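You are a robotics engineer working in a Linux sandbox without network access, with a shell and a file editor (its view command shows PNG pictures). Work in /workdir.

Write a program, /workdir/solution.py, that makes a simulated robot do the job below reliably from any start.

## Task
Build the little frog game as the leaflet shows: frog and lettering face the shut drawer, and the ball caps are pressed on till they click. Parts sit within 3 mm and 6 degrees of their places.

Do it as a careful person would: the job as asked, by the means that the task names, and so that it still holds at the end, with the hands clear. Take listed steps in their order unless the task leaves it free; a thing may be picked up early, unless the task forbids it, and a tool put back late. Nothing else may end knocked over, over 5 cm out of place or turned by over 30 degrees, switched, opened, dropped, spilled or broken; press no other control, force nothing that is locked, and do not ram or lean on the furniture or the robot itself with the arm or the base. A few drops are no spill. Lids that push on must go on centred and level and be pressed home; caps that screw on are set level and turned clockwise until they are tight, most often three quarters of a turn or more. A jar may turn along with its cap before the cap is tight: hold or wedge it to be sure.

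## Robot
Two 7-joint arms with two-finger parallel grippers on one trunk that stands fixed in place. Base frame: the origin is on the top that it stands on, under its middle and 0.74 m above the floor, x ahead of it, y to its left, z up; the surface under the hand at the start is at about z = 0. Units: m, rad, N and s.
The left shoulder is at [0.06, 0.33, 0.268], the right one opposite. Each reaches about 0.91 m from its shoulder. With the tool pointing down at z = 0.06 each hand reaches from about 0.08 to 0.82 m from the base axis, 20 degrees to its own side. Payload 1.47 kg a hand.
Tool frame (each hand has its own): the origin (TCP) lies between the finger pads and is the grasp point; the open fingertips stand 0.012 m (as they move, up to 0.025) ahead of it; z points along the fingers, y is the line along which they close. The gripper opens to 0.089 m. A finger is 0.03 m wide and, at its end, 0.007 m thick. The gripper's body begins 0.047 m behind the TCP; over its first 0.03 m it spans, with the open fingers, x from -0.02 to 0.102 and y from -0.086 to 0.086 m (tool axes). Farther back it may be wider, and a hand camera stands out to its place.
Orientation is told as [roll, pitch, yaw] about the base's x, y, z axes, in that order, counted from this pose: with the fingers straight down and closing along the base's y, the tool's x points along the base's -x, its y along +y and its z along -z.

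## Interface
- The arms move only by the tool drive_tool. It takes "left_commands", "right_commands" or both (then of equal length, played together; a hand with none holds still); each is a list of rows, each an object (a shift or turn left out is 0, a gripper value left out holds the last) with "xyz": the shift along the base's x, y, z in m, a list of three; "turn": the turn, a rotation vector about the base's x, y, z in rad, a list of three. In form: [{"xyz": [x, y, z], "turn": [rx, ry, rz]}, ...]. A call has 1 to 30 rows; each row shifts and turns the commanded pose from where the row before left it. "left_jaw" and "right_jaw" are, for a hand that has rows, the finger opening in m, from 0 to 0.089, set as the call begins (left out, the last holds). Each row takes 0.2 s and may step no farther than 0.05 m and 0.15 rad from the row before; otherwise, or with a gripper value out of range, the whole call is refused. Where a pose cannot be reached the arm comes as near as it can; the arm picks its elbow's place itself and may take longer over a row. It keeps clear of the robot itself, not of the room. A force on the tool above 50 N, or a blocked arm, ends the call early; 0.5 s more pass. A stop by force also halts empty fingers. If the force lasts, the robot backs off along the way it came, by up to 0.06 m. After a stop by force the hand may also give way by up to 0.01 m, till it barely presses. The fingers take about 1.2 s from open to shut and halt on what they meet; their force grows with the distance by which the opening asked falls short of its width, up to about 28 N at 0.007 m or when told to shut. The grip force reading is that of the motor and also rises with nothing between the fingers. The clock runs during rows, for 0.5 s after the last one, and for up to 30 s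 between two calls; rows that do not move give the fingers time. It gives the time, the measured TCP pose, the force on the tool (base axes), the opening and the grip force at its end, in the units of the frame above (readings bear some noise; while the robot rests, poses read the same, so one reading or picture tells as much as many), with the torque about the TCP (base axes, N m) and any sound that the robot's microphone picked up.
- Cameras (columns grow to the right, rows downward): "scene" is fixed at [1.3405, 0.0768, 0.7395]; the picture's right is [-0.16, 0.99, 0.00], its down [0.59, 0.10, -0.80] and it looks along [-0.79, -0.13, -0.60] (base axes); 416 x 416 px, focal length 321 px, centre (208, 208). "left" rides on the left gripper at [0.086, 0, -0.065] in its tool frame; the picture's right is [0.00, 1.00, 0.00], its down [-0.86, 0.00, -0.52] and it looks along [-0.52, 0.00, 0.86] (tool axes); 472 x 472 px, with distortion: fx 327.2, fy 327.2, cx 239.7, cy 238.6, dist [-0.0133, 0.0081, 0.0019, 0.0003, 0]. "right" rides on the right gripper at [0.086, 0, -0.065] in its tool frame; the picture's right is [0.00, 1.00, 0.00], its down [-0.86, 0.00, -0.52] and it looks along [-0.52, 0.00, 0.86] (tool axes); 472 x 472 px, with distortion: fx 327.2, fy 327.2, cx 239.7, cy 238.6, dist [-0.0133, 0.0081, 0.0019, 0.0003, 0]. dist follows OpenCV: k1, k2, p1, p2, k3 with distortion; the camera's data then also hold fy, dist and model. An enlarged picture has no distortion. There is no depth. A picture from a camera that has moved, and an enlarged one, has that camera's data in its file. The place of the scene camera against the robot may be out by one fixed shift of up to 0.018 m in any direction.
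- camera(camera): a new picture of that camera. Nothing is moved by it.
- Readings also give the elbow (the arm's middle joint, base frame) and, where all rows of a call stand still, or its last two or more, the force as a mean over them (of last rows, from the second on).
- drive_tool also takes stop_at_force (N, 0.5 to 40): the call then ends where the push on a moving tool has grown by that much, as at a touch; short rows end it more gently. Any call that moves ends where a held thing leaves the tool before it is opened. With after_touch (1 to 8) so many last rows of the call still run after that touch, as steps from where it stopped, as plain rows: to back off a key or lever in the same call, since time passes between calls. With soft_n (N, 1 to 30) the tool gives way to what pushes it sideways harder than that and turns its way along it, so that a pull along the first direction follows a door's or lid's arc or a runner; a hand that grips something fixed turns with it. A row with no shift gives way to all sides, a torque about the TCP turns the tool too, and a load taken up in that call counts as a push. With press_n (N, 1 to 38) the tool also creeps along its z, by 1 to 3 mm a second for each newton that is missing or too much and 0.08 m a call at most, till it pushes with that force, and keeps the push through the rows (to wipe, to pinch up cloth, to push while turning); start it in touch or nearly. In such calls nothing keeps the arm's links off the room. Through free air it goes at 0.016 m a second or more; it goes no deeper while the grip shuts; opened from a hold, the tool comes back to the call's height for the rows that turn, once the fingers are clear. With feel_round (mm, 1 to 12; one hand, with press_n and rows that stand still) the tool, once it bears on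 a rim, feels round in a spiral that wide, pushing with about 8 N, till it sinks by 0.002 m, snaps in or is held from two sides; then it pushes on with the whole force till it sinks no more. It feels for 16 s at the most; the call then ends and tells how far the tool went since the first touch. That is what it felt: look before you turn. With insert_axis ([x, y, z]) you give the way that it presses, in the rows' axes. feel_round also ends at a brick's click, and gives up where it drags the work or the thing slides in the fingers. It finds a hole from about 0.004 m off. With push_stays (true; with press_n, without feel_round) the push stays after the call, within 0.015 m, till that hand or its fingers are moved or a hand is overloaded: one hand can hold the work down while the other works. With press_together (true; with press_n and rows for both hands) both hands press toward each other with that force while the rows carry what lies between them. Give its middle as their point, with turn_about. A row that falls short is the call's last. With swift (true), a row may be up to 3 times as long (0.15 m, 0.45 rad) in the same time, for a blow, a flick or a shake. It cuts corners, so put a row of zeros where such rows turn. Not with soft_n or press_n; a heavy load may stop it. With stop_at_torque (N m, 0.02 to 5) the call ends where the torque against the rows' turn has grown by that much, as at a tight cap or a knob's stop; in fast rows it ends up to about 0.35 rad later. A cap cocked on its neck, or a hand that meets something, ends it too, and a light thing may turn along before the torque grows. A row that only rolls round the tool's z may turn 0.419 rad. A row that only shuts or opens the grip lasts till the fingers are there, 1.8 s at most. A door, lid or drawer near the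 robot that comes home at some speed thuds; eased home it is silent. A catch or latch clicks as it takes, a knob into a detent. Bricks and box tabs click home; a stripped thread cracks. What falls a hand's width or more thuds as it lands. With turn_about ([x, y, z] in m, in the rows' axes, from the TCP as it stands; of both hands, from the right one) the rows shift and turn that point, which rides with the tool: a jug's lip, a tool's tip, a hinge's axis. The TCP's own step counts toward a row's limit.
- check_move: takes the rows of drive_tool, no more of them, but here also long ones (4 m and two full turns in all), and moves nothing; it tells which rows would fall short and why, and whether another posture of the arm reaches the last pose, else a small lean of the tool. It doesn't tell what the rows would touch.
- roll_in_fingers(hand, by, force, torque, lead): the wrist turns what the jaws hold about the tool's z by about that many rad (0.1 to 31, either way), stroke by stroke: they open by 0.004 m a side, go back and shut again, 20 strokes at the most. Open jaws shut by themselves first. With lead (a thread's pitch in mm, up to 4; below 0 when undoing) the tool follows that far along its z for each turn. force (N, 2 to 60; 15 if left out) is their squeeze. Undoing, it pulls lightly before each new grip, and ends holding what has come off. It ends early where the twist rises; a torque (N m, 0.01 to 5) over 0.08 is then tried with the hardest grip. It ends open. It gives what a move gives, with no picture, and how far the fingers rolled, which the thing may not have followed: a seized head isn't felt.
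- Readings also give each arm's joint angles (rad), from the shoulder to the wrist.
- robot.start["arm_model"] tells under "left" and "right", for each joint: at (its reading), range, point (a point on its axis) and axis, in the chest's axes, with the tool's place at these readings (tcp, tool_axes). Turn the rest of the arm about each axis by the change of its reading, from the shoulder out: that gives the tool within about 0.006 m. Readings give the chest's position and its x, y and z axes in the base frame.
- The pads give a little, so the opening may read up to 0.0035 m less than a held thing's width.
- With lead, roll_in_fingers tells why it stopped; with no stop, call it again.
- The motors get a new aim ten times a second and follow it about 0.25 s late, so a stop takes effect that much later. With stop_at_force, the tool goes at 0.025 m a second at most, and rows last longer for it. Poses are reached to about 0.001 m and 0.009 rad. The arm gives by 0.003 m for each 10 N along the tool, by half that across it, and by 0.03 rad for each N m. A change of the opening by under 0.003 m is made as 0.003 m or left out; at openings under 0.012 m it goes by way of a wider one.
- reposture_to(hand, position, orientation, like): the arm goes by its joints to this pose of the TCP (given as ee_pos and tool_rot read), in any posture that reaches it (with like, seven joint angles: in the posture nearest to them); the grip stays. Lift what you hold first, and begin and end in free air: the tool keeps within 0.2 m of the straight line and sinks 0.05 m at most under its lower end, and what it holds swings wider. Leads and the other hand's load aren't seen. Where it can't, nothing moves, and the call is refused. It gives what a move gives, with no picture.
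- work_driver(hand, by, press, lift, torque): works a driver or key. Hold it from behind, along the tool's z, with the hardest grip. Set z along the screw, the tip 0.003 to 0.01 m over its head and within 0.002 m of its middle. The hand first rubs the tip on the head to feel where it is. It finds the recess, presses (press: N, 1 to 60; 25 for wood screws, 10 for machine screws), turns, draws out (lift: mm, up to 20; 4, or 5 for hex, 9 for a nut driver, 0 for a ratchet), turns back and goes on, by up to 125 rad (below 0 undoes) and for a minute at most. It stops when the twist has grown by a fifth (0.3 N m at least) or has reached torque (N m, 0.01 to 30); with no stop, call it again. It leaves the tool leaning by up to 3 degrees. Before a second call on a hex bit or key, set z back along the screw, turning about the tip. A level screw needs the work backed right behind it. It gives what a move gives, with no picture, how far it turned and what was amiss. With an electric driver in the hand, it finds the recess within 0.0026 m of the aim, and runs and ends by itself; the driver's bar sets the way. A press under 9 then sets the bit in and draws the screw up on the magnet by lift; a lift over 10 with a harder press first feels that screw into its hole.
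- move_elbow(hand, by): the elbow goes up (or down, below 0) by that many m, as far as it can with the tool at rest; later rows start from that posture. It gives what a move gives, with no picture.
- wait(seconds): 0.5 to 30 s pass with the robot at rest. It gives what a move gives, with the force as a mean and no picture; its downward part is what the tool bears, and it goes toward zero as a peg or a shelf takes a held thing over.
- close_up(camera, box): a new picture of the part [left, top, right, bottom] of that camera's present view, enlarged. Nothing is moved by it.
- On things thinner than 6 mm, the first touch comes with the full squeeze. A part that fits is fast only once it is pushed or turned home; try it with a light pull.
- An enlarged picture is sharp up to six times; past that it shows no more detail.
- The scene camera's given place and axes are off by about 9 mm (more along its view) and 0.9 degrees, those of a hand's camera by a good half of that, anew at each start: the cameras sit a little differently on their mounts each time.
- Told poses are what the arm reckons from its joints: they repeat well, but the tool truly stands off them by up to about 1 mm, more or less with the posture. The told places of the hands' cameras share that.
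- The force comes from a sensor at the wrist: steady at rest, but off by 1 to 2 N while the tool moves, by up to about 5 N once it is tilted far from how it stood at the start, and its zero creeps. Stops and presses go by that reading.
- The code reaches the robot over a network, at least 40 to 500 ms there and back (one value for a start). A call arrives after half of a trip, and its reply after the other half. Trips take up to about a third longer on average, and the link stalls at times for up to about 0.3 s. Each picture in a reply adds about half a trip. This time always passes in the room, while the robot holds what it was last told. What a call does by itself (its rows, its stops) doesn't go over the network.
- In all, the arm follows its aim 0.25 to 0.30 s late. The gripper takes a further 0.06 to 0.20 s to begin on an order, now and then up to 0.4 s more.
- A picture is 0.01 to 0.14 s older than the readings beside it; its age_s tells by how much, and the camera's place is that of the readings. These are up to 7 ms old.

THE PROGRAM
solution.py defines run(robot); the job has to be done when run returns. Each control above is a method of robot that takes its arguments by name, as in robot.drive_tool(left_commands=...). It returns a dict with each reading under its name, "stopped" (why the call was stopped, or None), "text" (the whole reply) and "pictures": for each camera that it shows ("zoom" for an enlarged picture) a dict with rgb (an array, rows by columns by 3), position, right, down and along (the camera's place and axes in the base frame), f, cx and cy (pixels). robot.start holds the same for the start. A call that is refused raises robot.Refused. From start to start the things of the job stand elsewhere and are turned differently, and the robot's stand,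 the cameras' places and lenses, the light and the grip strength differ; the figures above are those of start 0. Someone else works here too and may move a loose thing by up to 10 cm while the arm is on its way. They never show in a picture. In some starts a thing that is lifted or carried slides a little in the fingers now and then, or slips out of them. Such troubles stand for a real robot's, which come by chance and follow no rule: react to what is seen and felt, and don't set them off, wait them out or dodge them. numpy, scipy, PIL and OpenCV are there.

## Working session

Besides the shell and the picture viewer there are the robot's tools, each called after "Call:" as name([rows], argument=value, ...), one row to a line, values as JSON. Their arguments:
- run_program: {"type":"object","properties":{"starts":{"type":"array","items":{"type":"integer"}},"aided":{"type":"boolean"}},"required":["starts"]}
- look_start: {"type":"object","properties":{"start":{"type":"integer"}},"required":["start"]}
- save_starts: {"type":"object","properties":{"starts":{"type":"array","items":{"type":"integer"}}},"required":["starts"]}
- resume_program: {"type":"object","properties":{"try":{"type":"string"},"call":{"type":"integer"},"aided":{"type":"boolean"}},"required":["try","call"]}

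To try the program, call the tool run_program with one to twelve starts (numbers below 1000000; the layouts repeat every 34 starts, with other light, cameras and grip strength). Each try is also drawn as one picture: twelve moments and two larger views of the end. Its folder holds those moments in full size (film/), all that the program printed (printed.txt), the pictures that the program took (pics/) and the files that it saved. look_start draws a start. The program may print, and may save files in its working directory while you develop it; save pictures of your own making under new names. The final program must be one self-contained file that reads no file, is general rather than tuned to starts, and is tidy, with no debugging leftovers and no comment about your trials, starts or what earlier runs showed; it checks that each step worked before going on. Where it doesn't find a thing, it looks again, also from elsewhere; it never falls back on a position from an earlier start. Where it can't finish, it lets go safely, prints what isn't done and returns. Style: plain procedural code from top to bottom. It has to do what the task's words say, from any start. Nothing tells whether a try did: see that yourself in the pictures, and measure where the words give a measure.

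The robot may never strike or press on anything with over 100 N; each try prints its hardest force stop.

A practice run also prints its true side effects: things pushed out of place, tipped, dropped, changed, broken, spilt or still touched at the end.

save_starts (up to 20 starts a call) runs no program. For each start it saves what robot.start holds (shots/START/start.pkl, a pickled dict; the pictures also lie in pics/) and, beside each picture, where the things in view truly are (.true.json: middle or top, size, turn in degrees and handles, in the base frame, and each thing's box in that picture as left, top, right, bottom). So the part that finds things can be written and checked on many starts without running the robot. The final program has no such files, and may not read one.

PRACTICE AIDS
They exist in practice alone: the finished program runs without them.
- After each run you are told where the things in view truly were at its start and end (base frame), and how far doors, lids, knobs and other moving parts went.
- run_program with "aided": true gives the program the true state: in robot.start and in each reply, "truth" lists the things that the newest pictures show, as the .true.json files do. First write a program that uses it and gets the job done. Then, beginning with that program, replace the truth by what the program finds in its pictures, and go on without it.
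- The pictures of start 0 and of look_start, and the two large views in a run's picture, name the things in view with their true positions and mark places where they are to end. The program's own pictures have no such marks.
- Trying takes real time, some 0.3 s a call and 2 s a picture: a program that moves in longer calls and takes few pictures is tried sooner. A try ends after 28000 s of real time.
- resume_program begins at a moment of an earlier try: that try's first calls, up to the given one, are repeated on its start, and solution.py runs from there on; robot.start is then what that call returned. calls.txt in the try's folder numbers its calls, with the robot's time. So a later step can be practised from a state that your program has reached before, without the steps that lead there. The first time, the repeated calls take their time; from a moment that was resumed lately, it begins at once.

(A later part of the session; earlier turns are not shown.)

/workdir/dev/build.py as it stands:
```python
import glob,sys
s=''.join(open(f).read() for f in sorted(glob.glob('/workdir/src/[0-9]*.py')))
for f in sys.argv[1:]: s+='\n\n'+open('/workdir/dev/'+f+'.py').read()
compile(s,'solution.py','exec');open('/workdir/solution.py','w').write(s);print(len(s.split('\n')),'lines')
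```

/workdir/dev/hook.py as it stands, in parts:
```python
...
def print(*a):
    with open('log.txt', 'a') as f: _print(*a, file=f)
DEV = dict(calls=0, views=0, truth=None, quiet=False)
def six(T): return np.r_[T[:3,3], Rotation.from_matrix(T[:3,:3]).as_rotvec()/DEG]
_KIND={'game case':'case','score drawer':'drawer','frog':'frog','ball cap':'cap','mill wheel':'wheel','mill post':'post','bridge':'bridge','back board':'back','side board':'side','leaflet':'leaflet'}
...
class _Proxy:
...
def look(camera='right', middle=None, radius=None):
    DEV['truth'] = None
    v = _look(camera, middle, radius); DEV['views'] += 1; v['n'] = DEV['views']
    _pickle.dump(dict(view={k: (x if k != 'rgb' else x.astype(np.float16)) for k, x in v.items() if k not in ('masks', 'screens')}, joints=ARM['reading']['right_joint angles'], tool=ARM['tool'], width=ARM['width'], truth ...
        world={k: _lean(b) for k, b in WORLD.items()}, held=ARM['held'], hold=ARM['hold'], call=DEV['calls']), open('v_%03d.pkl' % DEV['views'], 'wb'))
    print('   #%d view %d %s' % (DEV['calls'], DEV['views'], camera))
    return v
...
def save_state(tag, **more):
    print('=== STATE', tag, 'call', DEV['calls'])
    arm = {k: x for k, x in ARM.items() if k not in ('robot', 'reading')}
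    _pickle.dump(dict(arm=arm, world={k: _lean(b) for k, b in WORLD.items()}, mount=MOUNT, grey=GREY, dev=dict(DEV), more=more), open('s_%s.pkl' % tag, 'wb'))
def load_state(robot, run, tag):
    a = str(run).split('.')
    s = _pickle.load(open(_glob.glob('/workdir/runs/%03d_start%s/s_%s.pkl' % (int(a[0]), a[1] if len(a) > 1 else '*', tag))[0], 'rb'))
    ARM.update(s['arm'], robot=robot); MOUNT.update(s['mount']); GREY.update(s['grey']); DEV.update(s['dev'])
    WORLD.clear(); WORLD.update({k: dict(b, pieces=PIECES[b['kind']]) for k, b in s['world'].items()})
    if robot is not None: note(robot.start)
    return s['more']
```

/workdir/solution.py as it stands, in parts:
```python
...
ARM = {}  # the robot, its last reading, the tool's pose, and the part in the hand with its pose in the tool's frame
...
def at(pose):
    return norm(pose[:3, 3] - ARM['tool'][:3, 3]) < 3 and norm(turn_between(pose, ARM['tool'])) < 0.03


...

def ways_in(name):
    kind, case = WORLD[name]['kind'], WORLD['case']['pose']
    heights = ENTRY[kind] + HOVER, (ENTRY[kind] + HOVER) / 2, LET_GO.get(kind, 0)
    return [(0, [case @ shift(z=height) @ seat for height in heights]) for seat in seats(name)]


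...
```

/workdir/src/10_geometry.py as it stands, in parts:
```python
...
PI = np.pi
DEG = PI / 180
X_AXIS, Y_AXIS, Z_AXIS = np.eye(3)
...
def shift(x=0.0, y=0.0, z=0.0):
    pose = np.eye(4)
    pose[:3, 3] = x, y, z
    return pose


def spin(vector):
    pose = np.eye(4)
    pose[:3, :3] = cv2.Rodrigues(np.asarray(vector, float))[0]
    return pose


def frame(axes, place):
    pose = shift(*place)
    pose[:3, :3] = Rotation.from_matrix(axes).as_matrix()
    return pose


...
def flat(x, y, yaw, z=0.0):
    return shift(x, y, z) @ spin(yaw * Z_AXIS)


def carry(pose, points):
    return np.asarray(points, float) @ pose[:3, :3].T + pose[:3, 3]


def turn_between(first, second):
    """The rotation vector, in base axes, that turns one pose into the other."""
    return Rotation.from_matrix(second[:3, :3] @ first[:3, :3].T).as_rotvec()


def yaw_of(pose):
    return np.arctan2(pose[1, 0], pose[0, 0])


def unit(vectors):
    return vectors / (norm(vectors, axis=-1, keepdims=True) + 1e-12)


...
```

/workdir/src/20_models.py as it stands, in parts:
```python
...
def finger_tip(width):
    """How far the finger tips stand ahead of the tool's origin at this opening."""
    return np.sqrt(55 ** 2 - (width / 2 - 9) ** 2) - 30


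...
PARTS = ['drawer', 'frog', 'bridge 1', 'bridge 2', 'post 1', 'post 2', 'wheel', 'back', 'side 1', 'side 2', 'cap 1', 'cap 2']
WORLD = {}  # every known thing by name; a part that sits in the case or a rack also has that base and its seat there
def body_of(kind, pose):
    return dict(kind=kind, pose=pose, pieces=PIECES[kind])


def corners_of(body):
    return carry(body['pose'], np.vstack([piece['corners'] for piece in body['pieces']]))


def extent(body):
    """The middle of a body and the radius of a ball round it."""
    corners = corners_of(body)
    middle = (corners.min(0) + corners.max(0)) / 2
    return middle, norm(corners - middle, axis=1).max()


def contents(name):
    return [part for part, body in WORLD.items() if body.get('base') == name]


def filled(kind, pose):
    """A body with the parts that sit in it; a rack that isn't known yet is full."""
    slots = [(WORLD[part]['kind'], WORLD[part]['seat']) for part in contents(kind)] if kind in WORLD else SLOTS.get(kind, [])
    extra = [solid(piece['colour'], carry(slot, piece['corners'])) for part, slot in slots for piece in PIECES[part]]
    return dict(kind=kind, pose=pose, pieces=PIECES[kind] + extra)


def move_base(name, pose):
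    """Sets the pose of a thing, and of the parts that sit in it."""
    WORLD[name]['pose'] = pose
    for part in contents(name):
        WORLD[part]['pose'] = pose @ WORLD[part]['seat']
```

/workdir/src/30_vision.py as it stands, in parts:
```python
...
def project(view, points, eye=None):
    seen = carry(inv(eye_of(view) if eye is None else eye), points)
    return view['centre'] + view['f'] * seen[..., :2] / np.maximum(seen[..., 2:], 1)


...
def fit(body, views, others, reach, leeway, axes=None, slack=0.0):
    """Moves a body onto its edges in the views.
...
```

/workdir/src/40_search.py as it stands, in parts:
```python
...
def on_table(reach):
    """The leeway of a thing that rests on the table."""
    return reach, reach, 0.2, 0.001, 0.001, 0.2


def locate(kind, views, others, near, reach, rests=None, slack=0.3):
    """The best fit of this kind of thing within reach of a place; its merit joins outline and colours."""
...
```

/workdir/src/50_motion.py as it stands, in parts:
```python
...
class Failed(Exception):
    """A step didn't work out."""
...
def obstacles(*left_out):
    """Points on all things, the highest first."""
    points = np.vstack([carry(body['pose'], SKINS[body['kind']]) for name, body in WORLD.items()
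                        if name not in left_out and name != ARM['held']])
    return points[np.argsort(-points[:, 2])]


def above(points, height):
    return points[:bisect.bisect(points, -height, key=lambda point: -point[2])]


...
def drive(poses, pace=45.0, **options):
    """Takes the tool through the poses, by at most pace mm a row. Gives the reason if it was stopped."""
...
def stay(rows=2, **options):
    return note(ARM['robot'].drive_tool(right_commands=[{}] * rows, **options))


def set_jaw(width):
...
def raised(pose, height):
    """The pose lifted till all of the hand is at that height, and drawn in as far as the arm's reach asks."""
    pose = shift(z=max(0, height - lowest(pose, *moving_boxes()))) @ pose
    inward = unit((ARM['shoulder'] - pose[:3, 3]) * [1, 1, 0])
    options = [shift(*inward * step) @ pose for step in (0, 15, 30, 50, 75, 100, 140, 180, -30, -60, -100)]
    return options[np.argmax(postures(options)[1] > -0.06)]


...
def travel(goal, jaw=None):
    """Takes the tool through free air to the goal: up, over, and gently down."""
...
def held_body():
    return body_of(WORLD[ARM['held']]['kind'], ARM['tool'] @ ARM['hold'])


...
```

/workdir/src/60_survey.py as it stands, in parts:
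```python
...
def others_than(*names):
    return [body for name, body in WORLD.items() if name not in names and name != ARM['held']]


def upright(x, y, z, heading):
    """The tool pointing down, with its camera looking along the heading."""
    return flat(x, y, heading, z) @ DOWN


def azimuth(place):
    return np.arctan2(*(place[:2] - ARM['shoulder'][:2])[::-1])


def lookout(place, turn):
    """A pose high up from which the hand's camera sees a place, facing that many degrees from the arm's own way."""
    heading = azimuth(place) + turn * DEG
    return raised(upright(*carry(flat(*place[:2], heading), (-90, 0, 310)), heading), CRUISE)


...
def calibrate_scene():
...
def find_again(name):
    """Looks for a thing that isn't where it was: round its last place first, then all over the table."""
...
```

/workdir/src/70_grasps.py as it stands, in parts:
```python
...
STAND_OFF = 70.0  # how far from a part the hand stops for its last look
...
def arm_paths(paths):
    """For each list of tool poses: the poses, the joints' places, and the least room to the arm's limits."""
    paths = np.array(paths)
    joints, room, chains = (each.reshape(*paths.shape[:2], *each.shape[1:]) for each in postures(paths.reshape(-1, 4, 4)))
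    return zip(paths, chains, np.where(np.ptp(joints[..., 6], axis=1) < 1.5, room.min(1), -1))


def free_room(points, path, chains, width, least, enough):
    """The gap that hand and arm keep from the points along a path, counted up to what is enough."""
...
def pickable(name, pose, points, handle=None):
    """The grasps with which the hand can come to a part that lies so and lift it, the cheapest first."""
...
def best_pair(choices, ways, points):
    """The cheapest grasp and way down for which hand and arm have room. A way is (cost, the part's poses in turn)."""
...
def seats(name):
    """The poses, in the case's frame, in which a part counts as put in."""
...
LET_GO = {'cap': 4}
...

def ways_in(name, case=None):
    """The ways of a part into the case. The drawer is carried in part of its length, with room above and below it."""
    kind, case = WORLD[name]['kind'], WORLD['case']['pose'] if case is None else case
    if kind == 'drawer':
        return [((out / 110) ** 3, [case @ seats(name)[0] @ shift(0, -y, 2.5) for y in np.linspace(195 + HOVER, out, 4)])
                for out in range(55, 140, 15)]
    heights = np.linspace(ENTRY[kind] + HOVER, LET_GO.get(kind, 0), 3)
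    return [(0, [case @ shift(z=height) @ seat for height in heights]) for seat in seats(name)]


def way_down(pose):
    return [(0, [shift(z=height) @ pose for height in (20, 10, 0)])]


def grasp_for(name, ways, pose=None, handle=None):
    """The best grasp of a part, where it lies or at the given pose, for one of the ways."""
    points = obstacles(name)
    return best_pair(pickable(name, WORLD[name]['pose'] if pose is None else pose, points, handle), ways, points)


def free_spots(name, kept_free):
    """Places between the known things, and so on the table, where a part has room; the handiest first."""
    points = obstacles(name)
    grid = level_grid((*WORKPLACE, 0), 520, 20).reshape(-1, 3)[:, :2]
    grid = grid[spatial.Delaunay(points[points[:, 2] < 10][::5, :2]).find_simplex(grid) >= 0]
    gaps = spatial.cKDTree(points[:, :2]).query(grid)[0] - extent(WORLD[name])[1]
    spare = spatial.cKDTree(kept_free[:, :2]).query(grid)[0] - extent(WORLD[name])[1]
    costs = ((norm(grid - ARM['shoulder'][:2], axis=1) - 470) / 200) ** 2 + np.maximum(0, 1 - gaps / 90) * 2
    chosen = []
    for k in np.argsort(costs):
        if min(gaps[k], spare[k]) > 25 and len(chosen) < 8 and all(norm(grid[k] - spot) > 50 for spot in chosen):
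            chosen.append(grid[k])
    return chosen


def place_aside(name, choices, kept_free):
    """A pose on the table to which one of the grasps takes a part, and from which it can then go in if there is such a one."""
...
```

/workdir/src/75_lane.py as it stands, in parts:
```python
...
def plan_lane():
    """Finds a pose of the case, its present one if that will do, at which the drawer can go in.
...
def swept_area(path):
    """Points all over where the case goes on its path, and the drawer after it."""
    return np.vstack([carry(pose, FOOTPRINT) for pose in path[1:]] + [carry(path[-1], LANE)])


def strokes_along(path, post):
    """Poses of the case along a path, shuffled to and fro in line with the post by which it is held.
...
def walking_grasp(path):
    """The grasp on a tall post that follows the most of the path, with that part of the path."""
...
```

View /tmp/l0.png

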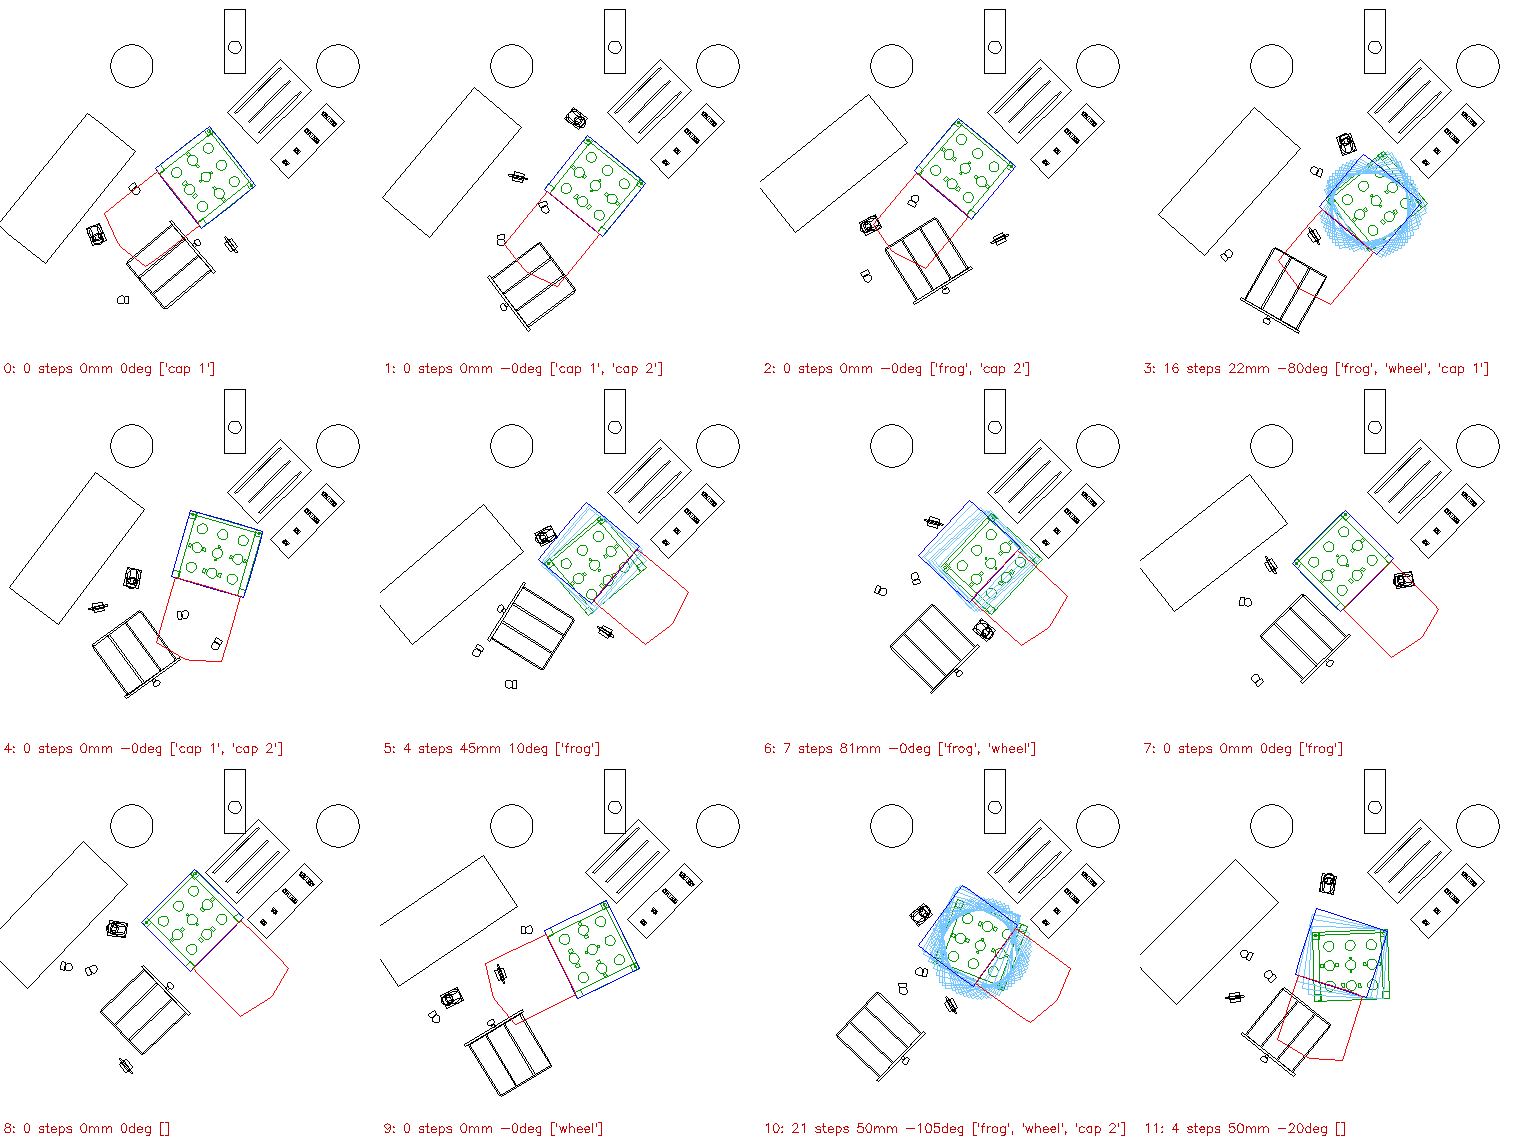

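```bash
cd /workdir && python - <<'EOF'
def sub(f,a,b,n=1):
    s=open(f).read();assert s.count(a)>=1,(f,a);open(f,'w').write(s.replace(a,b) if n==0 else s.replace(a,b,n))
f='src/70_grasps.py'
sub(f,"grid = grid[spatial.Delaunay(points[points[:, 2] < 10][::5, :2]).find_simplex(grid) >= 0]","grid = grid[(spatial.Delaunay(points[points[:, 2] < 10][::5, :2]).find_simplex(grid) >= 0) & (grid[:, 0] > 170)]")
sub(f,"def ways_in(name, case=None):","def ways_in(name):")
sub(f,"WORLD['case']['pose'] if case is None else case","WORLD['case']['pose']")
sub(f,"min(gaps[k], spare[k]) > 25","min(gaps[k], spare[k]) > 20")
EOF
cat > src/80_handling.py <<'EOF'


# ---------------------------------------------------------------- picking up and putting down

def refit(name, view, leeway=(4, 4, 0.5, 0.002, 0.002, 0.02)):
    """Corrects the pose of the case or a rack, and so of all that is in it; tells whether it is seen there."""
    pose = flat(*WORLD[name]['pose'][:2, 3], yaw_of(WORLD[name]['pose']))
    if name == 'case':
        body = fit(body_of(name, pose), [view], others_than(name), 6, leeway)
    else:
        body = fit(filled(name, pose), [view], others_than(name, *contents(name)), 6, leeway)
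    trace('refit', name, view['camera'], body['score'], sum(m['total'] for m in body['matches']), six(inv(pose) @ body['pose']))
    seen = body['score'] > 0.5 and len(body['matches'][0]['points']) > 40
    if seen:
        move_base(name, body['pose'])
    return seen


def confirm(name):
    """Looks at a thing from where the hand is and corrects its pose. Gives the name of what isn't seen there, if any."""
    body = WORLD[name]
    if name == 'case':
        return None if refit(name, look()) else name
    if 'base' in body:
        view = look()
        if not refit(body['base'], view):
            return body['base']
        found = fit(body, [view], others_than(name), 4, (1, 1, 0.2, 0.004, 0.004, 0.015))
        trace('confirm', name, found['score'], six(inv(body['pose']) @ found['pose']))
        if found['score'] < 0.4:
            return name
        body.update(pose=found['pose'], seat=inv(WORLD[body['base']]['pose']) @ found['pose'])
        return None
    middle, radius = extent(body)
    found = locate(body['kind'], [look('right', middle, radius + 25)], others_than(name), middle, 20)
    trace('confirm', name, found['merit'], found['score'], six(inv(body['pose']) @ found['pose']))
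    if found['merit'] < 0.6:
        return name
    flipped = body['kind'] == 'wheel' and norm(turn_between(body['pose'], found['pose'])) > PI / 2
    body['pose'] = found['pose'] @ spin(flipped * PI * Z_AXIS)
    return None


def apart(first, second):
    """How far the same thing at two poses lies from itself, at the most."""
    return norm(corners_of(first) - corners_of(second), axis=1).max()


def approach(name, choose):
    """Brings the open hand round a thing, with the grasp that choose gives for where it lies."""
    for _ in range(6):
        grasp = choose()
        if not grasp:
            return None
        trace('grasp', name, grasp['cost'], six(inv(grasp['hold'])), grasp['jaw'])
        planned = dict(WORLD[name])
        travel(planned['pose'] @ inv(grasp['hold']) @ shift(z=-STAND_OFF), grasp['jaw'])
        lost = confirm(name)
        if lost:
            find_again(lost)
        elif apart(planned, WORLD[name]) < 8:
            goal = WORLD[name]['pose'] @ inv(grasp['hold'])
            if not drive([goal @ shift(z=15 - STAND_OFF), goal], stop_at_force=5) and at(goal):
                return grasp
            drive([goal @ shift(z=-STAND_OFF)])
    raise Failed(f'the hand could not get at the {name}')


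def take(name, choose):
    """Grips a thing; gives the grasp, or None if there is none."""
    for _ in range(4):
        grasp = approach(name, choose)
        if not grasp:
            return None
        set_jaw(0)
        if abs(ARM['width'] - grasp['width']) < 3.5:
            error = inv(ARM['tool']) @ WORLD[name]['pose'] @ inv(grasp['hold'])
            ARM.update(held=name, hold=shift(error[0, 3], 0, error[2, 3]) @ grasp['hold'], grasp=grasp)
            WORLD[name].pop('base', None)
            return grasp
        let_go(grasp['jaw'], STAND_OFF)
    raise Failed(f'the {name} could not be gripped')


def let_go(width, back=55):
    if ARM['held']:
        move_base(ARM['held'], held_body()['pose'])
        ARM['held'] = None
    set_jaw(width)
    drive([ARM['tool'] @ shift(z=-back)], pace=15, stop_at_force=15)


def holding():
    return ARM['held'] and abs(ARM['width'] - ARM['grasp']['width']) < 5


def scene_view(middle, radius):
    """A view of the scene camera, slid so that the case lies right in it; none if the case isn't seen."""
    view = look('scene', middle, radius)
    case = fit(WORLD['case'], [view], others_than('case'), 4, (3, 3, 0.01, 1e-4, 1e-4, 1e-4))
    trace('scene view', case['score'], six(inv(WORLD['case']['pose']) @ case['pose']))
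    if case['score'] < 0.5:
        return []
    view['centre'] = view['centre'] + project(view, carry(case['pose'] @ inv(WORLD['case']['pose']), middle)) - project(view, middle)
    return [view]


def measure_hold(views):
    """Finds the held part, which may have slid in the fingers, in the views."""
    part, others = held_body(), others_than()
    views = [dict(view, screens=view['screens'][:-1]) for view in views]
    best = None
    for reach, leeway, bar in ((3, (0.5, 0.3, 0.4, 0.004, 0.01, 0.004), 0), (8, (4, 0.5, 4, 0.01, 0.15, 0.01), 0.08),
                               (20, (10, 0.5, 10, 0.02, 0.4, 0.02), 0.15)):
        found = fit(part, views, others, reach, leeway, ARM['tool'], 0.15)
        trace('hold', reach, len(views), found['score'], six(inv(ARM['tool']) @ found['pose'] @ inv(part['pose']) @ ARM['tool']))
        best = found if not best or found['score'] > best['score'] + bar else best
    if best['score'] < 0.35:
        raise Failed(f"the {ARM['held']} isn't seen in the hand")
    ARM['hold'] = inv(ARM['tool']) @ best['pose']


def measure_at_case():
    """Finds the case and the held part in the same pictures; tells whether the case is still there."""
    own = look()
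    middle, radius = extent(held_body())
    if ARM['held'] == 'drawer' or not refit('case', own):
        middle, radius = extent(WORLD['case'])
        views = scene_view(middle, 1.7 * radius)
        if not views:
            return False
    else:
        views = scene_view(middle - [0, 0, 25], radius + 60)
    measure_hold([own] + views)
    return True


def follow(way, beyond, force):
    """Moves the held part along a straight way and a little beyond, till it meets something. Gives how far it fell short."""
    ahead = unit(way[-1][:3, 3] - way[0][:3, 3])
    drive([pose @ inv(ARM['hold']) for pose in (shift(*ahead * 5) @ way[0], shift(*ahead * beyond) @ way[-1])], stop_at_force=force)
    if not holding():
        raise Failed(f"the {ARM['held']} slipped from the fingers")
    trace('follow', six(inv(way[-1]) @ held_body()['pose']))
    return (way[-1] - held_body()['pose'])[:3, 3] @ ahead


def lift():
    drive([shift(z=25) @ ARM['tool']], stop_at_force=15)
    if not holding():
        raise Failed(f"the {ARM['held']} slipped from the fingers")


def way_for(ways):
    """The best of the ways for what the hand holds, as it holds it now."""
    pair = best_pair([dict(ARM['grasp'], hold=ARM['hold'])], ways, obstacles())
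    return pair and pair['way']


def set_down(pose):
    """Lays the held part on the table."""
    way = way_down(pose)[0][1]
    travel(way[0] @ inv(ARM['hold']))
    measure_hold([look()])
    follow(way, 2, 3)
    let_go(ARM['grasp']['jaw'])


def move_aside(name, kept_free):
    """Lays a part down at a handy place."""
    def choose():
        choices = pickable(name, WORLD[name]['pose'], obstacles(name))
        pose = place_aside(name, choices, kept_free)
        return None if pose is None else best_pair(choices, way_down(pose), obstacles(name))

    grasp = take(name, choose)
    if not grasp:
        raise Failed(f'there is no way to move the {name}')
    lift()
    set_down(grasp['way'][-1])
EOF
cat > src/90_steps.py <<'EOF'


# ---------------------------------------------------------------- the steps of the leaflet

NUDGES = [(0, 0), (0, 0), (1.3, 0), (-1.3, 0), (0, 1.3), (0, -1.3), (1.6, 1.6), (-1.6, -1.6), (1.6, -1.6), (-1.6, 1.6)]


def check_case():
    """Measures the case anew from above."""
    for turn in (140, 220):
        travel(lookout(WORLD['case']['pose'][:3, 3], turn), 89)
        pose = fit(WORLD['case'], [look()], others_than('case'), 25, on_table(25))
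        if pose['score'] > 0.6:
            move_base('case', pose['pose'])
        if not confirm('case'):
            return calibrate_scene()
        find_again('case')
    raise Failed('the case could not be measured')


def walk_case(path):
    start = path[0]
    grasp = take('case', lambda: walking_grasp(path) if apart(WORLD['case'], body_of('case', start)) < 12 else None)
    if grasp:
        post = inv(grasp['hold'])[:3, 3]
        drive([pose @ inv(ARM['hold']) for pose in strokes_along(grasp['path'], post)], stop_at_force=22)
        let_go(grasp['jaw'])
    check_case()


def clear_lane():
    """Moves small parts and the case till the drawer has a free way in."""
    for _ in range(10):
        path, in_way = plan_lane()
        trace('lane', len(path), six(inv(path[0]) @ path[-1]), in_way)
        if not in_way and len(path) == 1:
            return
        for name in in_way:
            move_aside(name, swept_area(path))
        if len(path) > 1:
            walk_case(path)
        else:
            check_case()
    raise Failed('the way for the drawer could not be cleared')


def fetch(name):
    """Picks a part up so that it can go in; where no grasp allows that, it is first laid down at a better place."""
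    for _ in range(3):
        if name == 'drawer':
            clear_lane()
        if take(name, lambda: grasp_for(name, ways_in(name))):
            return lift()
        move_aside(name, corners_of(WORLD['case']))
    raise Failed(f'no grasp was found for the {name}')


def hover(name):
    """Brings the held part to the start of its way in, as measured there. Gives that way."""
    for _ in range(5):
        way = way_for(ways_in(name))
        if not way:
            raise Failed(f'the {name} has no way in as it is held')
        case = WORLD['case']['pose']
        travel(way[0] @ inv(ARM['hold']))
        if not measure_at_case():
            find_again('case')
            continue
        way = [WORLD['case']['pose'] @ inv(case) @ pose for pose in way]
        if apart(held_body(), dict(held_body(), pose=way[0])) < 9:
            return way
    raise Failed(f'the {name} could not be lined up')


def put_in(name):
    """Lowers or slides the held part in and lets go; if it catches, it is lined up anew."""
    kind = WORLD[name]['kind']
    for x, y in NUDGES:
        way = hover(name)
        nudge = shift(*WORLD['case']['pose'][:3, :3] @ (x, y, 0) if kind != 'drawer' else (0, 0, x))
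        short = follow([nudge @ pose for pose in way], 0 if kind == 'drawer' else 3, 6)
        if short < 3:
            seat = inv(WORLD['case']['pose']) @ shift(z=-{'cap': LET_GO['cap'], 'drawer': 2.5}.get(kind, 0)) @ way[-1]
            let_go(ARM['grasp']['width'] + 8)
            WORLD[name].update(base='case', seat=seat, pose=WORLD['case']['pose'] @ seat)
            return
        drive([way[0] @ inv(ARM['hold'])], pace=15, stop_at_force=20)
    raise Failed(f'the {name} would not go in')


def shut_drawer():
    """Slides the drawer shut by its knob."""
    ways = lambda: [(0, [WORLD['drawer']['pose'], WORLD['case']['pose'] @ seats('drawer')[0]])]
    grasp = take('drawer', lambda: grasp_for('drawer', ways(), handle='knob'))
    if not grasp:
        raise Failed("the drawer's knob is out of reach")
    shut = WORLD['case']['pose'] @ seats('drawer')[0]
    follow([held_body()['pose'], shut @ shift(y=-6)], 0, 6)
    drive([shut @ shift(y=3) @ inv(ARM['hold'])], pace=1, stop_at_force=4)
    trace('shut', six(inv(shut) @ held_body()['pose']))
    let_go(grasp['jaw'])
    WORLD['drawer'].update(base='case', seat=seats('drawer')[0], pose=shut)


def press_cap(name):
    """Presses a cap on with the tips of the shut fingers."""
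    points = obstacles(name)
    top = carry(WORLD[name]['pose'], (0, 0, 35 + finger_tip(0)))
    tools = [upright(*top, azimuth(top) + turn * DEG) for turn in (180, 135, 225, 90, 270, 45, 315)]
    for tool, (path, chains, room) in zip(tools, arm_paths([[tool, shift(z=STAND_OFF) @ tool] for tool in tools])):
        if room > 0 and free_room(points, path, chains, 0, 10, 12) > 10:
            break
    else:
        raise Failed(f'the {name} is out of reach')
    travel(shift(z=30) @ tool, 0)
    trace('lost', confirm(name))
    top = carry(WORLD[name]['pose'], (0, 0, 35 + finger_tip(0)))
    tool = frame(tool[:3, :3], top)
    drive([shift(z=20) @ tool, shift(z=-3) @ tool], stop_at_force=3)
    trace('touch', ARM['tool'][2, 3] - top[2])
    for force in (10, 20, 30, 38):
        stay(8, press_n=force)
        trace('pressed', force, ARM['tool'][2, 3] - top[2])
    drive([shift(z=40) @ ARM['tool']], pace=15)
EOF
cat >> dev/hook.py <<'EOF'
def trace(*a): print('  *', *[round(float(x), 2) if isinstance(x, float) else x for x in a])
def truth(kind):
    look()
    return [(np.array(t['centre'])*1000, t['yaw'], t.get('tilt')) for t in DEV['truth'] or [] if _KIND[t['name']] == kind]
EOF
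cat > dev/t.py <<'EOF'
def run(robot):
    load_state(_Proxy(robot),'20','caps')
    for name in PARTS[10:]:
        save_state(name.replace(' ',''))
        fetch(name);put_in(name);print('TRUTH',truth('cap'))
        press_cap(name);print('TRUTH',truth('cap'))
    travel(raised(ARM['tool'],300))
EOF
python dev/build.py hook t
```

```text
1689 lines
```

Call:
resume_program(try="020_start0", call=171, aided=true)

```text
start 0: the program ran to its end; ended at 649 s after 80 calls; force stops 0; side effects: none; picture: runs/023_start0/film.png
truly, at the start (base frame, m): game case middle [0.416, -0.094, 0.089], turned 38.0 degrees; back board middle [0.138, 0.074, 0.07], turned 135.0 degrees; side board middle [0.173, 0.11, 0.053], turned 135.0 degrees; side board middle [0.209, 0.145, 0.053], turned 135.0 degrees; frog middle [0.601, -0.443, 0.033], turned 111.0 degrees; mill post middle [0.368, 0.163, 0.03], turned 135.0 degrees; bridge middle [0.283, 0.247, 0.033], turned -135.0 degrees; mill post middle [0.332, 0.198, 0.03], turned 135.0 degrees; bridge middle [0.23, 0.301, 0.033], turned -135.0 degrees; mill wheel middle [0.632, -0.012, 0.015], turned -143.0 degrees; score drawer middle [0.693, -0.201, 0.019], turned -140.0 degrees; ball cap middle [0.454, -0.32, 0.013], turned 39.0 degrees; ball cap middle [0.808, -0.357, 0.013], turned -92.0 degrees; leaflet middle [0.452, -0.537, 0.133], turned 141.0 degrees
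truly, at the end (base frame, m): game case middle [0.416, -0.094, 0.089], turned 38.0 degrees; back board middle [0.355, -0.016, 0.124], turned 38.0 degrees; side board middle [0.33, -0.161, 0.107], turned 128.0 degrees; side board middle [0.501, -0.027, 0.107], turned 128.0 degrees; frog middle [0.417, -0.095, 0.091], turned 38.0 degrees; mill post middle [0.435, -0.16, 0.072], turned 38.0 degrees; bridge middle [0.361, -0.135, 0.075], turned -142.0 degrees; mill post middle [0.476, -0.128, 0.072], turned 38.0 degrees; bridge middle [0.469, -0.05, 0.075], turned -142.0 degrees; mill wheel middle [0.456, -0.145, 0.088], turned -142.0 degrees; score drawer middle [0.693, -0.201, 0.019], turned -140.0 degrees; ball cap middle [0.268, -0.083, 0.186], turned 124.0 degrees; ball cap middle [0.441, 0.052, 0.186], turned 136.0 degrees
```

```bash
cd /workdir && cat runs/023_start0/log.txt | cut -c1-200
```

```text
=== STATE cap1 call 171
  * grasp cap 1 1.88 [  19.     0.    27.1 -166.3   -0.    68.9] 39
   #172 442s drive 21 {'right_jaw': 0.039} [ 500.2 -279.5  243.9] F [ 0.2 -0.1 -0.8] w 38.8 j [-0.1  2.7]  
   #173 449s drive 5 {'stop_at_force': 10, 'right_jaw': 0.039} [ 499.7 -279.3   80.7] F [-0.2 -0.2 -1. ] w 38.8 j [-0.1  2.8]  
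   #174 view 49 right
  * confirm cap 1 0.95 0.96 [-0.   0.2 -0.5 -0.4 -0.  -0. ]
   #175 454s drive 3 {'stop_at_force': 5} [ 460.8 -312.6   31.2] F [ 0.1 -0.4 -0.9] w 38.8 j [-0.1  2.8]  
   #176 456s drive 2 {'right_jaw': 0.0} [ 461.  -312.4   31.1] F [ 0.1 -0.4 -0.7] w 0.0 j [-0.1  2.8]  
   #177 457s drive 1  [ 461.  -312.4   31.1] F [-0.1 -0.4 -0.8] w 0.0 j [-0.1  2.8]  
   #178 459s drive 2 {'right_jaw': 0.039} [ 461.  -312.4   31.1] F [ 0.  -0.3 -0.8] w 38.8 j [-0.1  2.8]  
   #179 460s drive 1  [ 461.  -312.4   31.1] F [ 0.  -0.3 -0.8] w 38.8 j [-0.1  2.8]  
   #180 464s drive 5 {'stop_at_force': 15} [ 499.5 -280.8   80.4] F [-0.1 -0.4 -0.9] w 38.8 j [-0.1  2.8]  
  * grasp cap 1 1.88 [  19.     0.    27.1 -166.3   -0.    68.9] 39
   #181 view 50 right
  * confirm cap 1 0.0 0.0 [   0.  -522.2 -120.1  140.8    0.    -0. ]
   #182 470s drive 20 {'right_jaw': 0.089} [ 498.  -397.9  309.6] F [-0.2 -0.1  0. ] w 88.8 j [-0.2  0.9]  
   #183 view 51 right
   #184 view 52 scene
  * grasp cap 1 1.84 [  19.     0.    27.1 -166.3   -0.    68.9] 39
   #185 476s drive 16 {'right_jaw': 0.039} [ 553.5 -290.4  236. ] F [-0.2 -0.7 -1. ] w 38.8 j [-0.2  2.6]  
   #186 484s drive 4 {'stop_at_force': 10, 'right_jaw': 0.039} [ 555.5 -290.1   80.6] F [-0.2 -0.1 -0.5] w 38.8 j [-0.2  2.7]  
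   #187 view 53 right
  * confirm cap 1 0.96 0.96 [-0.1 -0.1 -0.4  0.4 -0.  -0. ]
   #188 488s drive 3 {'stop_at_force': 5} [ 513.4 -319.1   30.7] F [ 0.1 -0.3 -0.7] w 38.8 j [-0.2  2.8]  
   #189 490s drive 2 {'right_jaw': 0.0} [ 513.4 -318.7   30.7] F [-0.1 -0.2 -0.6] w 24.4 j [-0.2  2.8]  
   #190 491s drive 1  [ 513.4 -318.7   30.7] F [-0.3 -0.3 -0.4] w 24.4 j [-0.2  2.8]  
   #191 493s drive 1 {'stop_at_force': 15} [ 513.  -318.6   55.7] F [ 0.3 -0.2 -0.9] w 24.4 j [-0.2  2.7]  
   #192 500s drive 30  [ 364.3 -140.8  255.7] F [ 0.3 -0.7 -0.5] w 24.4 j [0.2 1.2]  
   #193 503s drive 11  [285.4 -83.6 253.4] F [ 0.6 -0.7 -0.4] w 24.4 j [0.2 0.6]  
   #194 506s drive 1 {'stop_at_force': 10} [284.  -84.2 215.4] F [ 0.4 -0.8 -0.2] w 24.4 j [0.2 0.5]  
   #195 view 54 right
  * refit case right 0.74 14 [ 0.2  0.3 -0.1 -0.  -0.   0. ]
   #196 view 55 scene
  * scene view 0.93 [ 1.2 -0.5  0.  -0.   0.   0. ]
  * hold 3 2 0.84 [-0.2  0.6  0.8 -0.   0.3 -0. ]
  * hold 8 2 0.88 [-2.5  0.7  3.6 -0.1 -2.   0.1]
  * hold 20 2 0.88 [-2.6  0.7  3.7 -0.1 -2.1  0.1]
   #197 509s drive 2 {'stop_at_force': 6} [285.7 -85.2 196.1] F [ 0.8 -0.5 -0.3] w 24.4 j [0.2 0.5]  
  * follow [ 0.2 -2.2 -2.6 -0.1  0.5  0.2]
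   #198 511s drive 2 {'right_jaw': 0.033} [285.5 -84.2 196.2] F [ 0.4 -0.4 -0.2] w 33.5 j [0.2 0.5]  
   #199 512s drive 1  [285.5 -84.2 196.3] F [ 0.5 -0.4 -0.2] w 33.5 j [0.2 0.5]  
   #200 515s drive 4 {'stop_at_force': 15} [324.4 -88.6 234.7] F [ 0.4 -0.3 -0.4] w 33.5 j [0.2 0.5]  
   #201 view 56 right
TRUTH [(array([268., -84., 187.]), 124.0, 0), (array([ 808., -357.,   13.]), -92.0, 90)]
   #202 519s drive 11 {'right_jaw': 0.0} [266.1 -83.8 257.4] F [ 0.2 -0.2  0.1] w 0.0 j [ 0.3 -0.2]  
   #203 view 57 right
  * refit case right 0.7 62 [0.4 0.1 0.2 0.  0.  0.1]
  * confirm cap 1 0.96 [-0.  -0.8  0.  -0.  -0.1 -0. ]
  * lost None
   #204 522s drive 2 {'stop_at_force': 3} [267.1 -82.9 228.7] F [0.  0.  1.6] w 0.0 j [ 0.3 -0.2] stopped in row 2 (right hand): the force on the tool changed by as much as was asked; the commanded po
  * touch 1.22
   #205 525s drive 8 {'press_n': 10} [267.3 -82.6 227.4] F [-1.8 -1.3  9.4] w 0.0 j [ 0.3 -0.2]  
  * pressed 10 -0.08
   #206 527s drive 8 {'press_n': 20} [267.4 -82.4 227.4] F [-4.5 -4.4 19.3] w 0.0 j [ 0.3 -0.2]  
  * pressed 20 -0.08
   #207 530s drive 8 {'press_n': 30} [267.6 -82.2 227.3] F [-8.3 -8.7 29.4] w 0.0 j [ 0.3 -0.2]  
  * pressed 30 -0.18
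   #208 532s drive 8 {'press_n': 38} [267.8 -82.  227.6] F [-11.2 -11.5  37.6] w 0.0 j [ 0.3 -0.2]  
  * pressed 38 0.12
   #209 534s drive 3  [266.5 -84.  247.2] F [-0.2  0.   0. ] w 0.0 j [ 0.3 -0.2]  
   #210 view 58 right
TRUTH [(array([268., -83., 186.]), 124.0, 0), (array([ 808., -357.,   13.]), -92.0, 90)]
=== STATE cap2 call 210
  * grasp cap 2 0.79 [ 16.7   4.5  17.5  75.7 -58.1 -58.1] 49
   #211 541s drive 21 {'right_jaw': 0.049} [ 783.2 -353.4  242.4] F [-0.2  0.4  0.2] w 48.8 j [0. 0.]  
   #212 548s drive 4 {'stop_at_force': 10, 'right_jaw': 0.049} [ 782.3 -351.    97. ] F [-0.1  0.   0.4] w 48.8 j [0.  0.1]  
   #213 view 59 right
  * confirm cap 2 0.96 0.97 [-0.  -2.9  1.1  1.6  0.  -0. ]
   #214 552s drive 3 {'stop_at_force': 5} [ 803.8 -355.8   29.2] F [0.2 0.2 0.2] w 48.8 j [0. 0.]  
   #215 554s drive 2 {'right_jaw': 0.0} [ 803.7 -355.8   28.7] F [0.  0.4 0.4] w 34.8 j [0. 0.]  
   #216 555s drive 1  [ 803.7 -355.8   28.7] F [0.  0.2 0.4] w 34.8 j [0. 0.]  
   #217 557s drive 1 {'stop_at_force': 15} [ 803.7 -355.9   53. ] F [-0.2  0.2  0.1] w 34.8 j [0. 0.]  
   #218 562s drive 20  [ 510.5 -304.9  246.6] F [ 0.   0.3 -0.3] w 34.8 j [-0.2  1.9]  
   #219 571s drive 5 {'stop_at_force': 10} [ 509.8 -305.8   48.9] F [-0.3  0.2 -0.4] w 34.8 j [-0.2  2. ]  
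   #220 view 60 right
  * hold 3 1 0.84 [-0.2  0.8 -0.1  0.  -0.2 -0.1]
  * hold 8 1 0.84 [-3.3  1.   0.2  0.1 10.7 -0.3]
  * hold 20 1 0.86 [  8.3   0.6   1.7  -0.2 -29.6  -0.6]
   #221 574s drive 2 {'stop_at_force': 3} [ 509.6 -306.2   28.9] F [-0.3  0.1  0.1] w 34.8 j [-0.2  2. ] stopped in row 2 (right hand): the force on the tool changed by as much as was asked; the comma
  * follow [ 0.2 -0.7  1.2  0.  -0.  -0.3]
   #222 576s drive 2 {'right_jaw': 0.049} [ 509.6 -306.2   28.9] F [-0.6 -0.1 -0.1] w 49.2 j [-0.2  2. ]  
   #223 577s drive 1  [ 509.6 -306.2   28.9] F [-0.2 -0.3 -0.3] w 49.2 j [-0.2  2. ]  
   #224 580s drive 4 {'stop_at_force': 15} [ 509.8 -291.8   82.7] F [ 0.1 -0.1  0.1] w 49.2 j [-0.2  2. ]  
  * grasp cap 2 2.57 [  13.9    0.    18.  -127.3   -0.   127.3] 39
   #225 586s drive 19 {'right_jaw': 0.039} [ 508.3 -311.   237.6] F [-0.1 -0.2 -0.1] w 39.2 j [-0.3  0.1]  
   #226 592s drive 4 {'stop_at_force': 10, 'right_jaw': 0.039} [ 508.1 -311.    96.3] F [ 0.  -0.3  0.5] w 39.2 j [-0.3 -0. ]  
   #227 view 61 right
  * confirm cap 2 0.96 0.96 [-0.2  3.2 -0.9 -0.1  0.   0.3]
   #228 597s drive 3 {'stop_at_force': 5} [ 508.7 -309.8   26.6] F [ 0.  -0.4  0. ] w 39.2 j [-0.2 -0. ]  
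   #229 598s drive 2 {'right_jaw': 0.0} [ 508.7 -309.7   26.8] F [ 0.  -0.4  0.4] w 24.4 j [-0.2 -0. ]  
   #230 600s drive 1  [ 508.7 -309.7   26.8] F [-0.1 -0.5  0.4] w 24.4 j [-0.2 -0. ]  
   #231 602s drive 1 {'stop_at_force': 15} [ 508.7 -309.6   51.4] F [ 0.1 -0.1 -0.1] w 24.4 j [-0.2 -0. ]  
   #232 609s drive 30  [465.9  16.1 319.7] F [-0.8  0.6 -0.8] w 24.4 j [ 0.1 -0.9]  
   #233 610s drive 2  [431.3  65.1 328.1] F [-0.3  0.6 -0.5] w 24.4 j [ 0.1 -1. ]  
   #234 616s drive 3 {'stop_at_force': 10} [431.   65.9 207.1] F [-0.4  0.7 -0.4] w 24.4 j [ 0.1 -0.8]  
   #235 view 62 right
  * refit case right 0.9 102 [-0.1 -0.7  0.   0.  -0.  -0.1]
   #236 view 63 scene
  * scene view 0.89 [ 0.5  0.3 -0.  -0.   0.  -0. ]
  * hold 3 2 0.75 [-0.5  0.6  0.1 -0.   0.2  0.1]
  * hold 8 2 0.76 [-0.7  0.7  0.3 -0.   0.6  0. ]
  * hold 20 2 0.75 [-0.7  0.7  0.3 -0.2  0.6  0. ]
   #237 619s drive 2 {'stop_at_force': 6} [431.3  64.1 187.4] F [-0.6  1.3  1.4] w 24.4 j [ 0.1 -0.8]  
  * follow [-0.6  0.2 -2.8 -0.1 -0.2  0.3]
   #238 621s drive 2 {'right_jaw': 0.033} [431.2  64.1 187.3] F [-0.6  0.7 -0.3] w 33.5 j [ 0.1 -0.8]  
   #239 622s drive 1  [431.2  64.1 187.3] F [-0.7  0.7 -0.4] w 33.5 j [ 0.1 -0.8]  
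   #240 625s drive 4 {'stop_at_force': 15} [397.2 107.6 187.8] F [-0.2  0.4 -0.3] w 33.5 j [ 0.1 -0.9]  
   #241 view 64 right
TRUTH [(array([268., -83., 186.]), 124.0, 0), (array([441.,  52., 187.]), 137.0, 0)]
   #242 632s drive 25 {'right_jaw': 0.0} [441.1  55.1 257.2] F [-0.4  0.1  0.1] w 0.0 j [0.2 0. ]  
   #243 view 65 right
  * refit case right 0.91 174 [ 0.2  0.4  0.  -0.   0.  -0.1]
  * confirm cap 2 0.96 [-0.5  1.   0.1 -0.  -0.1 -0.1]
  * lost None
   #244 635s drive 2 {'stop_at_force': 3} [440.2  51.9 228.4] F [-0.1 -0.1  0.5] w 0.0 j [0.2 0. ] stopped in row 2 (right hand): the force on the tool changed by as much as was asked; the commanded p
  * touch 1.12
   #245 638s drive 8 {'press_n': 10} [440.6  52.4 227.3] F [-3.2 -3.5  9.7] w 0.0 j [0.2 0. ]  
  * pressed 10 0.02
   #246 640s drive 8 {'press_n': 20} [440.7  52.5 227.2] F [-5.3 -6.8 19.5] w 0.0 j [0.2 0. ]  
  * pressed 20 -0.08
   #247 643s drive 8 {'press_n': 30} [442.3  53.5 227.1] F [-6.6 -8.1 29.3] w 0.0 j [0.2 0. ]  
  * pressed 30 -0.18
   #248 645s drive 8 {'press_n': 38} [443.6  54.5 227.2] F [-6.7 -7.8 37.7] w 0.0 j [0.2 0. ]  
  * pressed 38 -0.08
   #249 647s drive 3  [440.   52.1 240.1] F [ 0.2 -0.1 -0.1] w 0.0 j [0.2 0. ]  
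   #250 view 66 right
TRUTH [(array([268., -83., 186.]), 124.0, 0), (array([441.,  52., 186.]), 136.0, 0)]
   #251 649s drive 3  [440.1  51.9 323.3] F [-0.1  0.  -0.3] w 0.0 j [0.2 0. ]  
```

```bash
cd /workdir && cat > dev/t.py <<'EOF'
def run(robot):
    load_state(_Proxy(robot),'23','cap1')
    print(robot.start['text']);print([k for k in robot.start])
    for f in (4,8,12,16,22,30):
        stay(6,press_n=f);print({k:v for k,v in ARM['reading'].items() if k not in('text','pictures','truth') and not k.startswith(('left','right','chest'))})
        print([l for l in ARM['reading']['text'].split('\n') if not l.startswith(('left','right','chest'))])
EOF
python dev/build.py hook t
```

```text
1688 lines
```

Call:
resume_program(try="023_start0", call=204)

```text
start 0: the program ran to its end; ended at 535 s after 6 calls; force stops 0; side effects: rana cap0 is still touched; picture: runs/024_start0/film.png
truly, at the start (base frame, m): game case middle [0.416, -0.094, 0.089], turned 38.0 degrees; back board middle [0.138, 0.074, 0.07], turned 135.0 degrees; side board middle [0.173, 0.11, 0.053], turned 135.0 degrees; side board middle [0.209, 0.145, 0.053], turned 135.0 degrees; frog middle [0.601, -0.443, 0.033], turned 111.0 degrees; mill post middle [0.368, 0.163, 0.03], turned 135.0 degrees; bridge middle [0.283, 0.247, 0.033], turned -135.0 degrees; mill post middle [0.332, 0.198, 0.03], turned 135.0 degrees; bridge middle [0.23, 0.301, 0.033], turned -135.0 degrees; mill wheel middle [0.632, -0.012, 0.015], turned -143.0 degrees; score drawer middle [0.693, -0.201, 0.019], turned -140.0 degrees; ball cap middle [0.454, -0.32, 0.013], turned 39.0 degrees; ball cap middle [0.808, -0.357, 0.013], turned -92.0 degrees; leaflet middle [0.452, -0.537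, 0.133], turned 141.0 degrees
truly, at the end (base frame, m): game case middle [0.416, -0.094, 0.089], turned 38.0 degrees; back board middle [0.355, -0.017, 0.124], turned 38.0 degrees; side board middle [0.33, -0.161, 0.107], turned 128.0 degrees; side board middle [0.501, -0.027, 0.107], turned 128.0 degrees; frog middle [0.417, -0.095, 0.091], turned 38.0 degrees; bridge middle [0.361, -0.135, 0.075], turned -142.0 degrees; mill post middle [0.476, -0.128, 0.072], turned 38.0 degrees; bridge middle [0.468, -0.05, 0.075], turned -142.0 degrees; mill wheel middle [0.456, -0.145, 0.088], turned -142.0 degrees; score drawer middle [0.693, -0.201, 0.019], turned -140.0 degrees; ball cap middle [0.268, -0.083, 0.186], turned 124.0 degrees; ball cap middle [0.808, -0.357, 0.013], turned -92.0 degrees
```

```bash
cd /workdir && cat runs/024_start0/log.txt | grep -v "^left\|^chest" | cut -c1-420
```

```text
time_s: 522.2
right_ee_pos: [0.2672, -0.083, 0.2288]
right_tool_rot: [0.003, -0.002, -2.262]
right_force: [0.0, 0.0, 1.6]
right_ft_torque: [0.05, 0.05, -0.01]
right_width: 0.0
right_gripper_force: 22.2
right_joint angles: [0.492, -0.539, 0.335, 2.508, 0.182, 1.155, -0.171]
right_elbow: [-0.0431, -0.3659, 0.545]
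right joints allow a turn about the tool's z of: [3.84, -4.189]
stopped in row 2 (right hand): the force on the tool changed by as much as was asked; the commanded pose now lies on the row's line, as far along as the tool got
['stopped', 'text', 'time_s', 'left_ee_pos', 'left_tool_rot', 'left_force', 'left_ft_torque', 'left_width', 'left_gripper_force', 'left_joint angles', 'left_elbow', 'right_ee_pos', 'right_tool_rot', 'right_force', 'right_ft_torque', 'right_width', 'right_gripper_force', 'right_joint angles', 'right_elbow', "right joints allow a turn about the tool's z of", 'chest position', 'chest axes', 'stopped in row 2 (right hand
   #172 524s drive 6 {'press_n': 4} [267.1 -83.1 228.7] F [0.2 0.6 3.7] w 0.0 j [ 0.3 -0.2]  
{'stopped': None, 'time_s': 524.5}
['time_s: 524.5']
   #173 527s drive 6 {'press_n': 8} [267.6 -82.7 228.6] F [-0.7 -0.2  8.8] w 0.0 j [ 0.3 -0.2]  
{'stopped': None, 'time_s': 526.6}
['time_s: 526.6']
   #174 529s drive 6 {'press_n': 12} [267.3 -82.6 227.6] F [-1.3 -1.  11.1] w 0.0 j [ 0.3 -0.2]  
{'stopped': None, 'time_s': 528.8, 'heard': 'snap'}
['time_s: 528.8', 'heard: snap']
   #175 531s drive 6 {'press_n': 16} [267.5 -82.5 227.6] F [-3.6 -3.5 17.3] w 0.0 j [ 0.3 -0.2]  
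{'stopped': None, 'time_s': 531.0}
['time_s: 531.0']
   #176 533s drive 6 {'press_n': 22} [267.6 -82.3 227.5] F [-6.1 -6.  23.3] w 0.0 j [ 0.3 -0.2]  
{'stopped': None, 'time_s': 533.1}
['time_s: 533.1']
   #177 535s drive 6 {'press_n': 30} [267.7 -82.1 227.5] F [-8.4 -8.3 29.6] w 0.0 j [ 0.3 -0.2]  
{'stopped': None, 'time_s': 535.2}
['time_s: 535.2']
```

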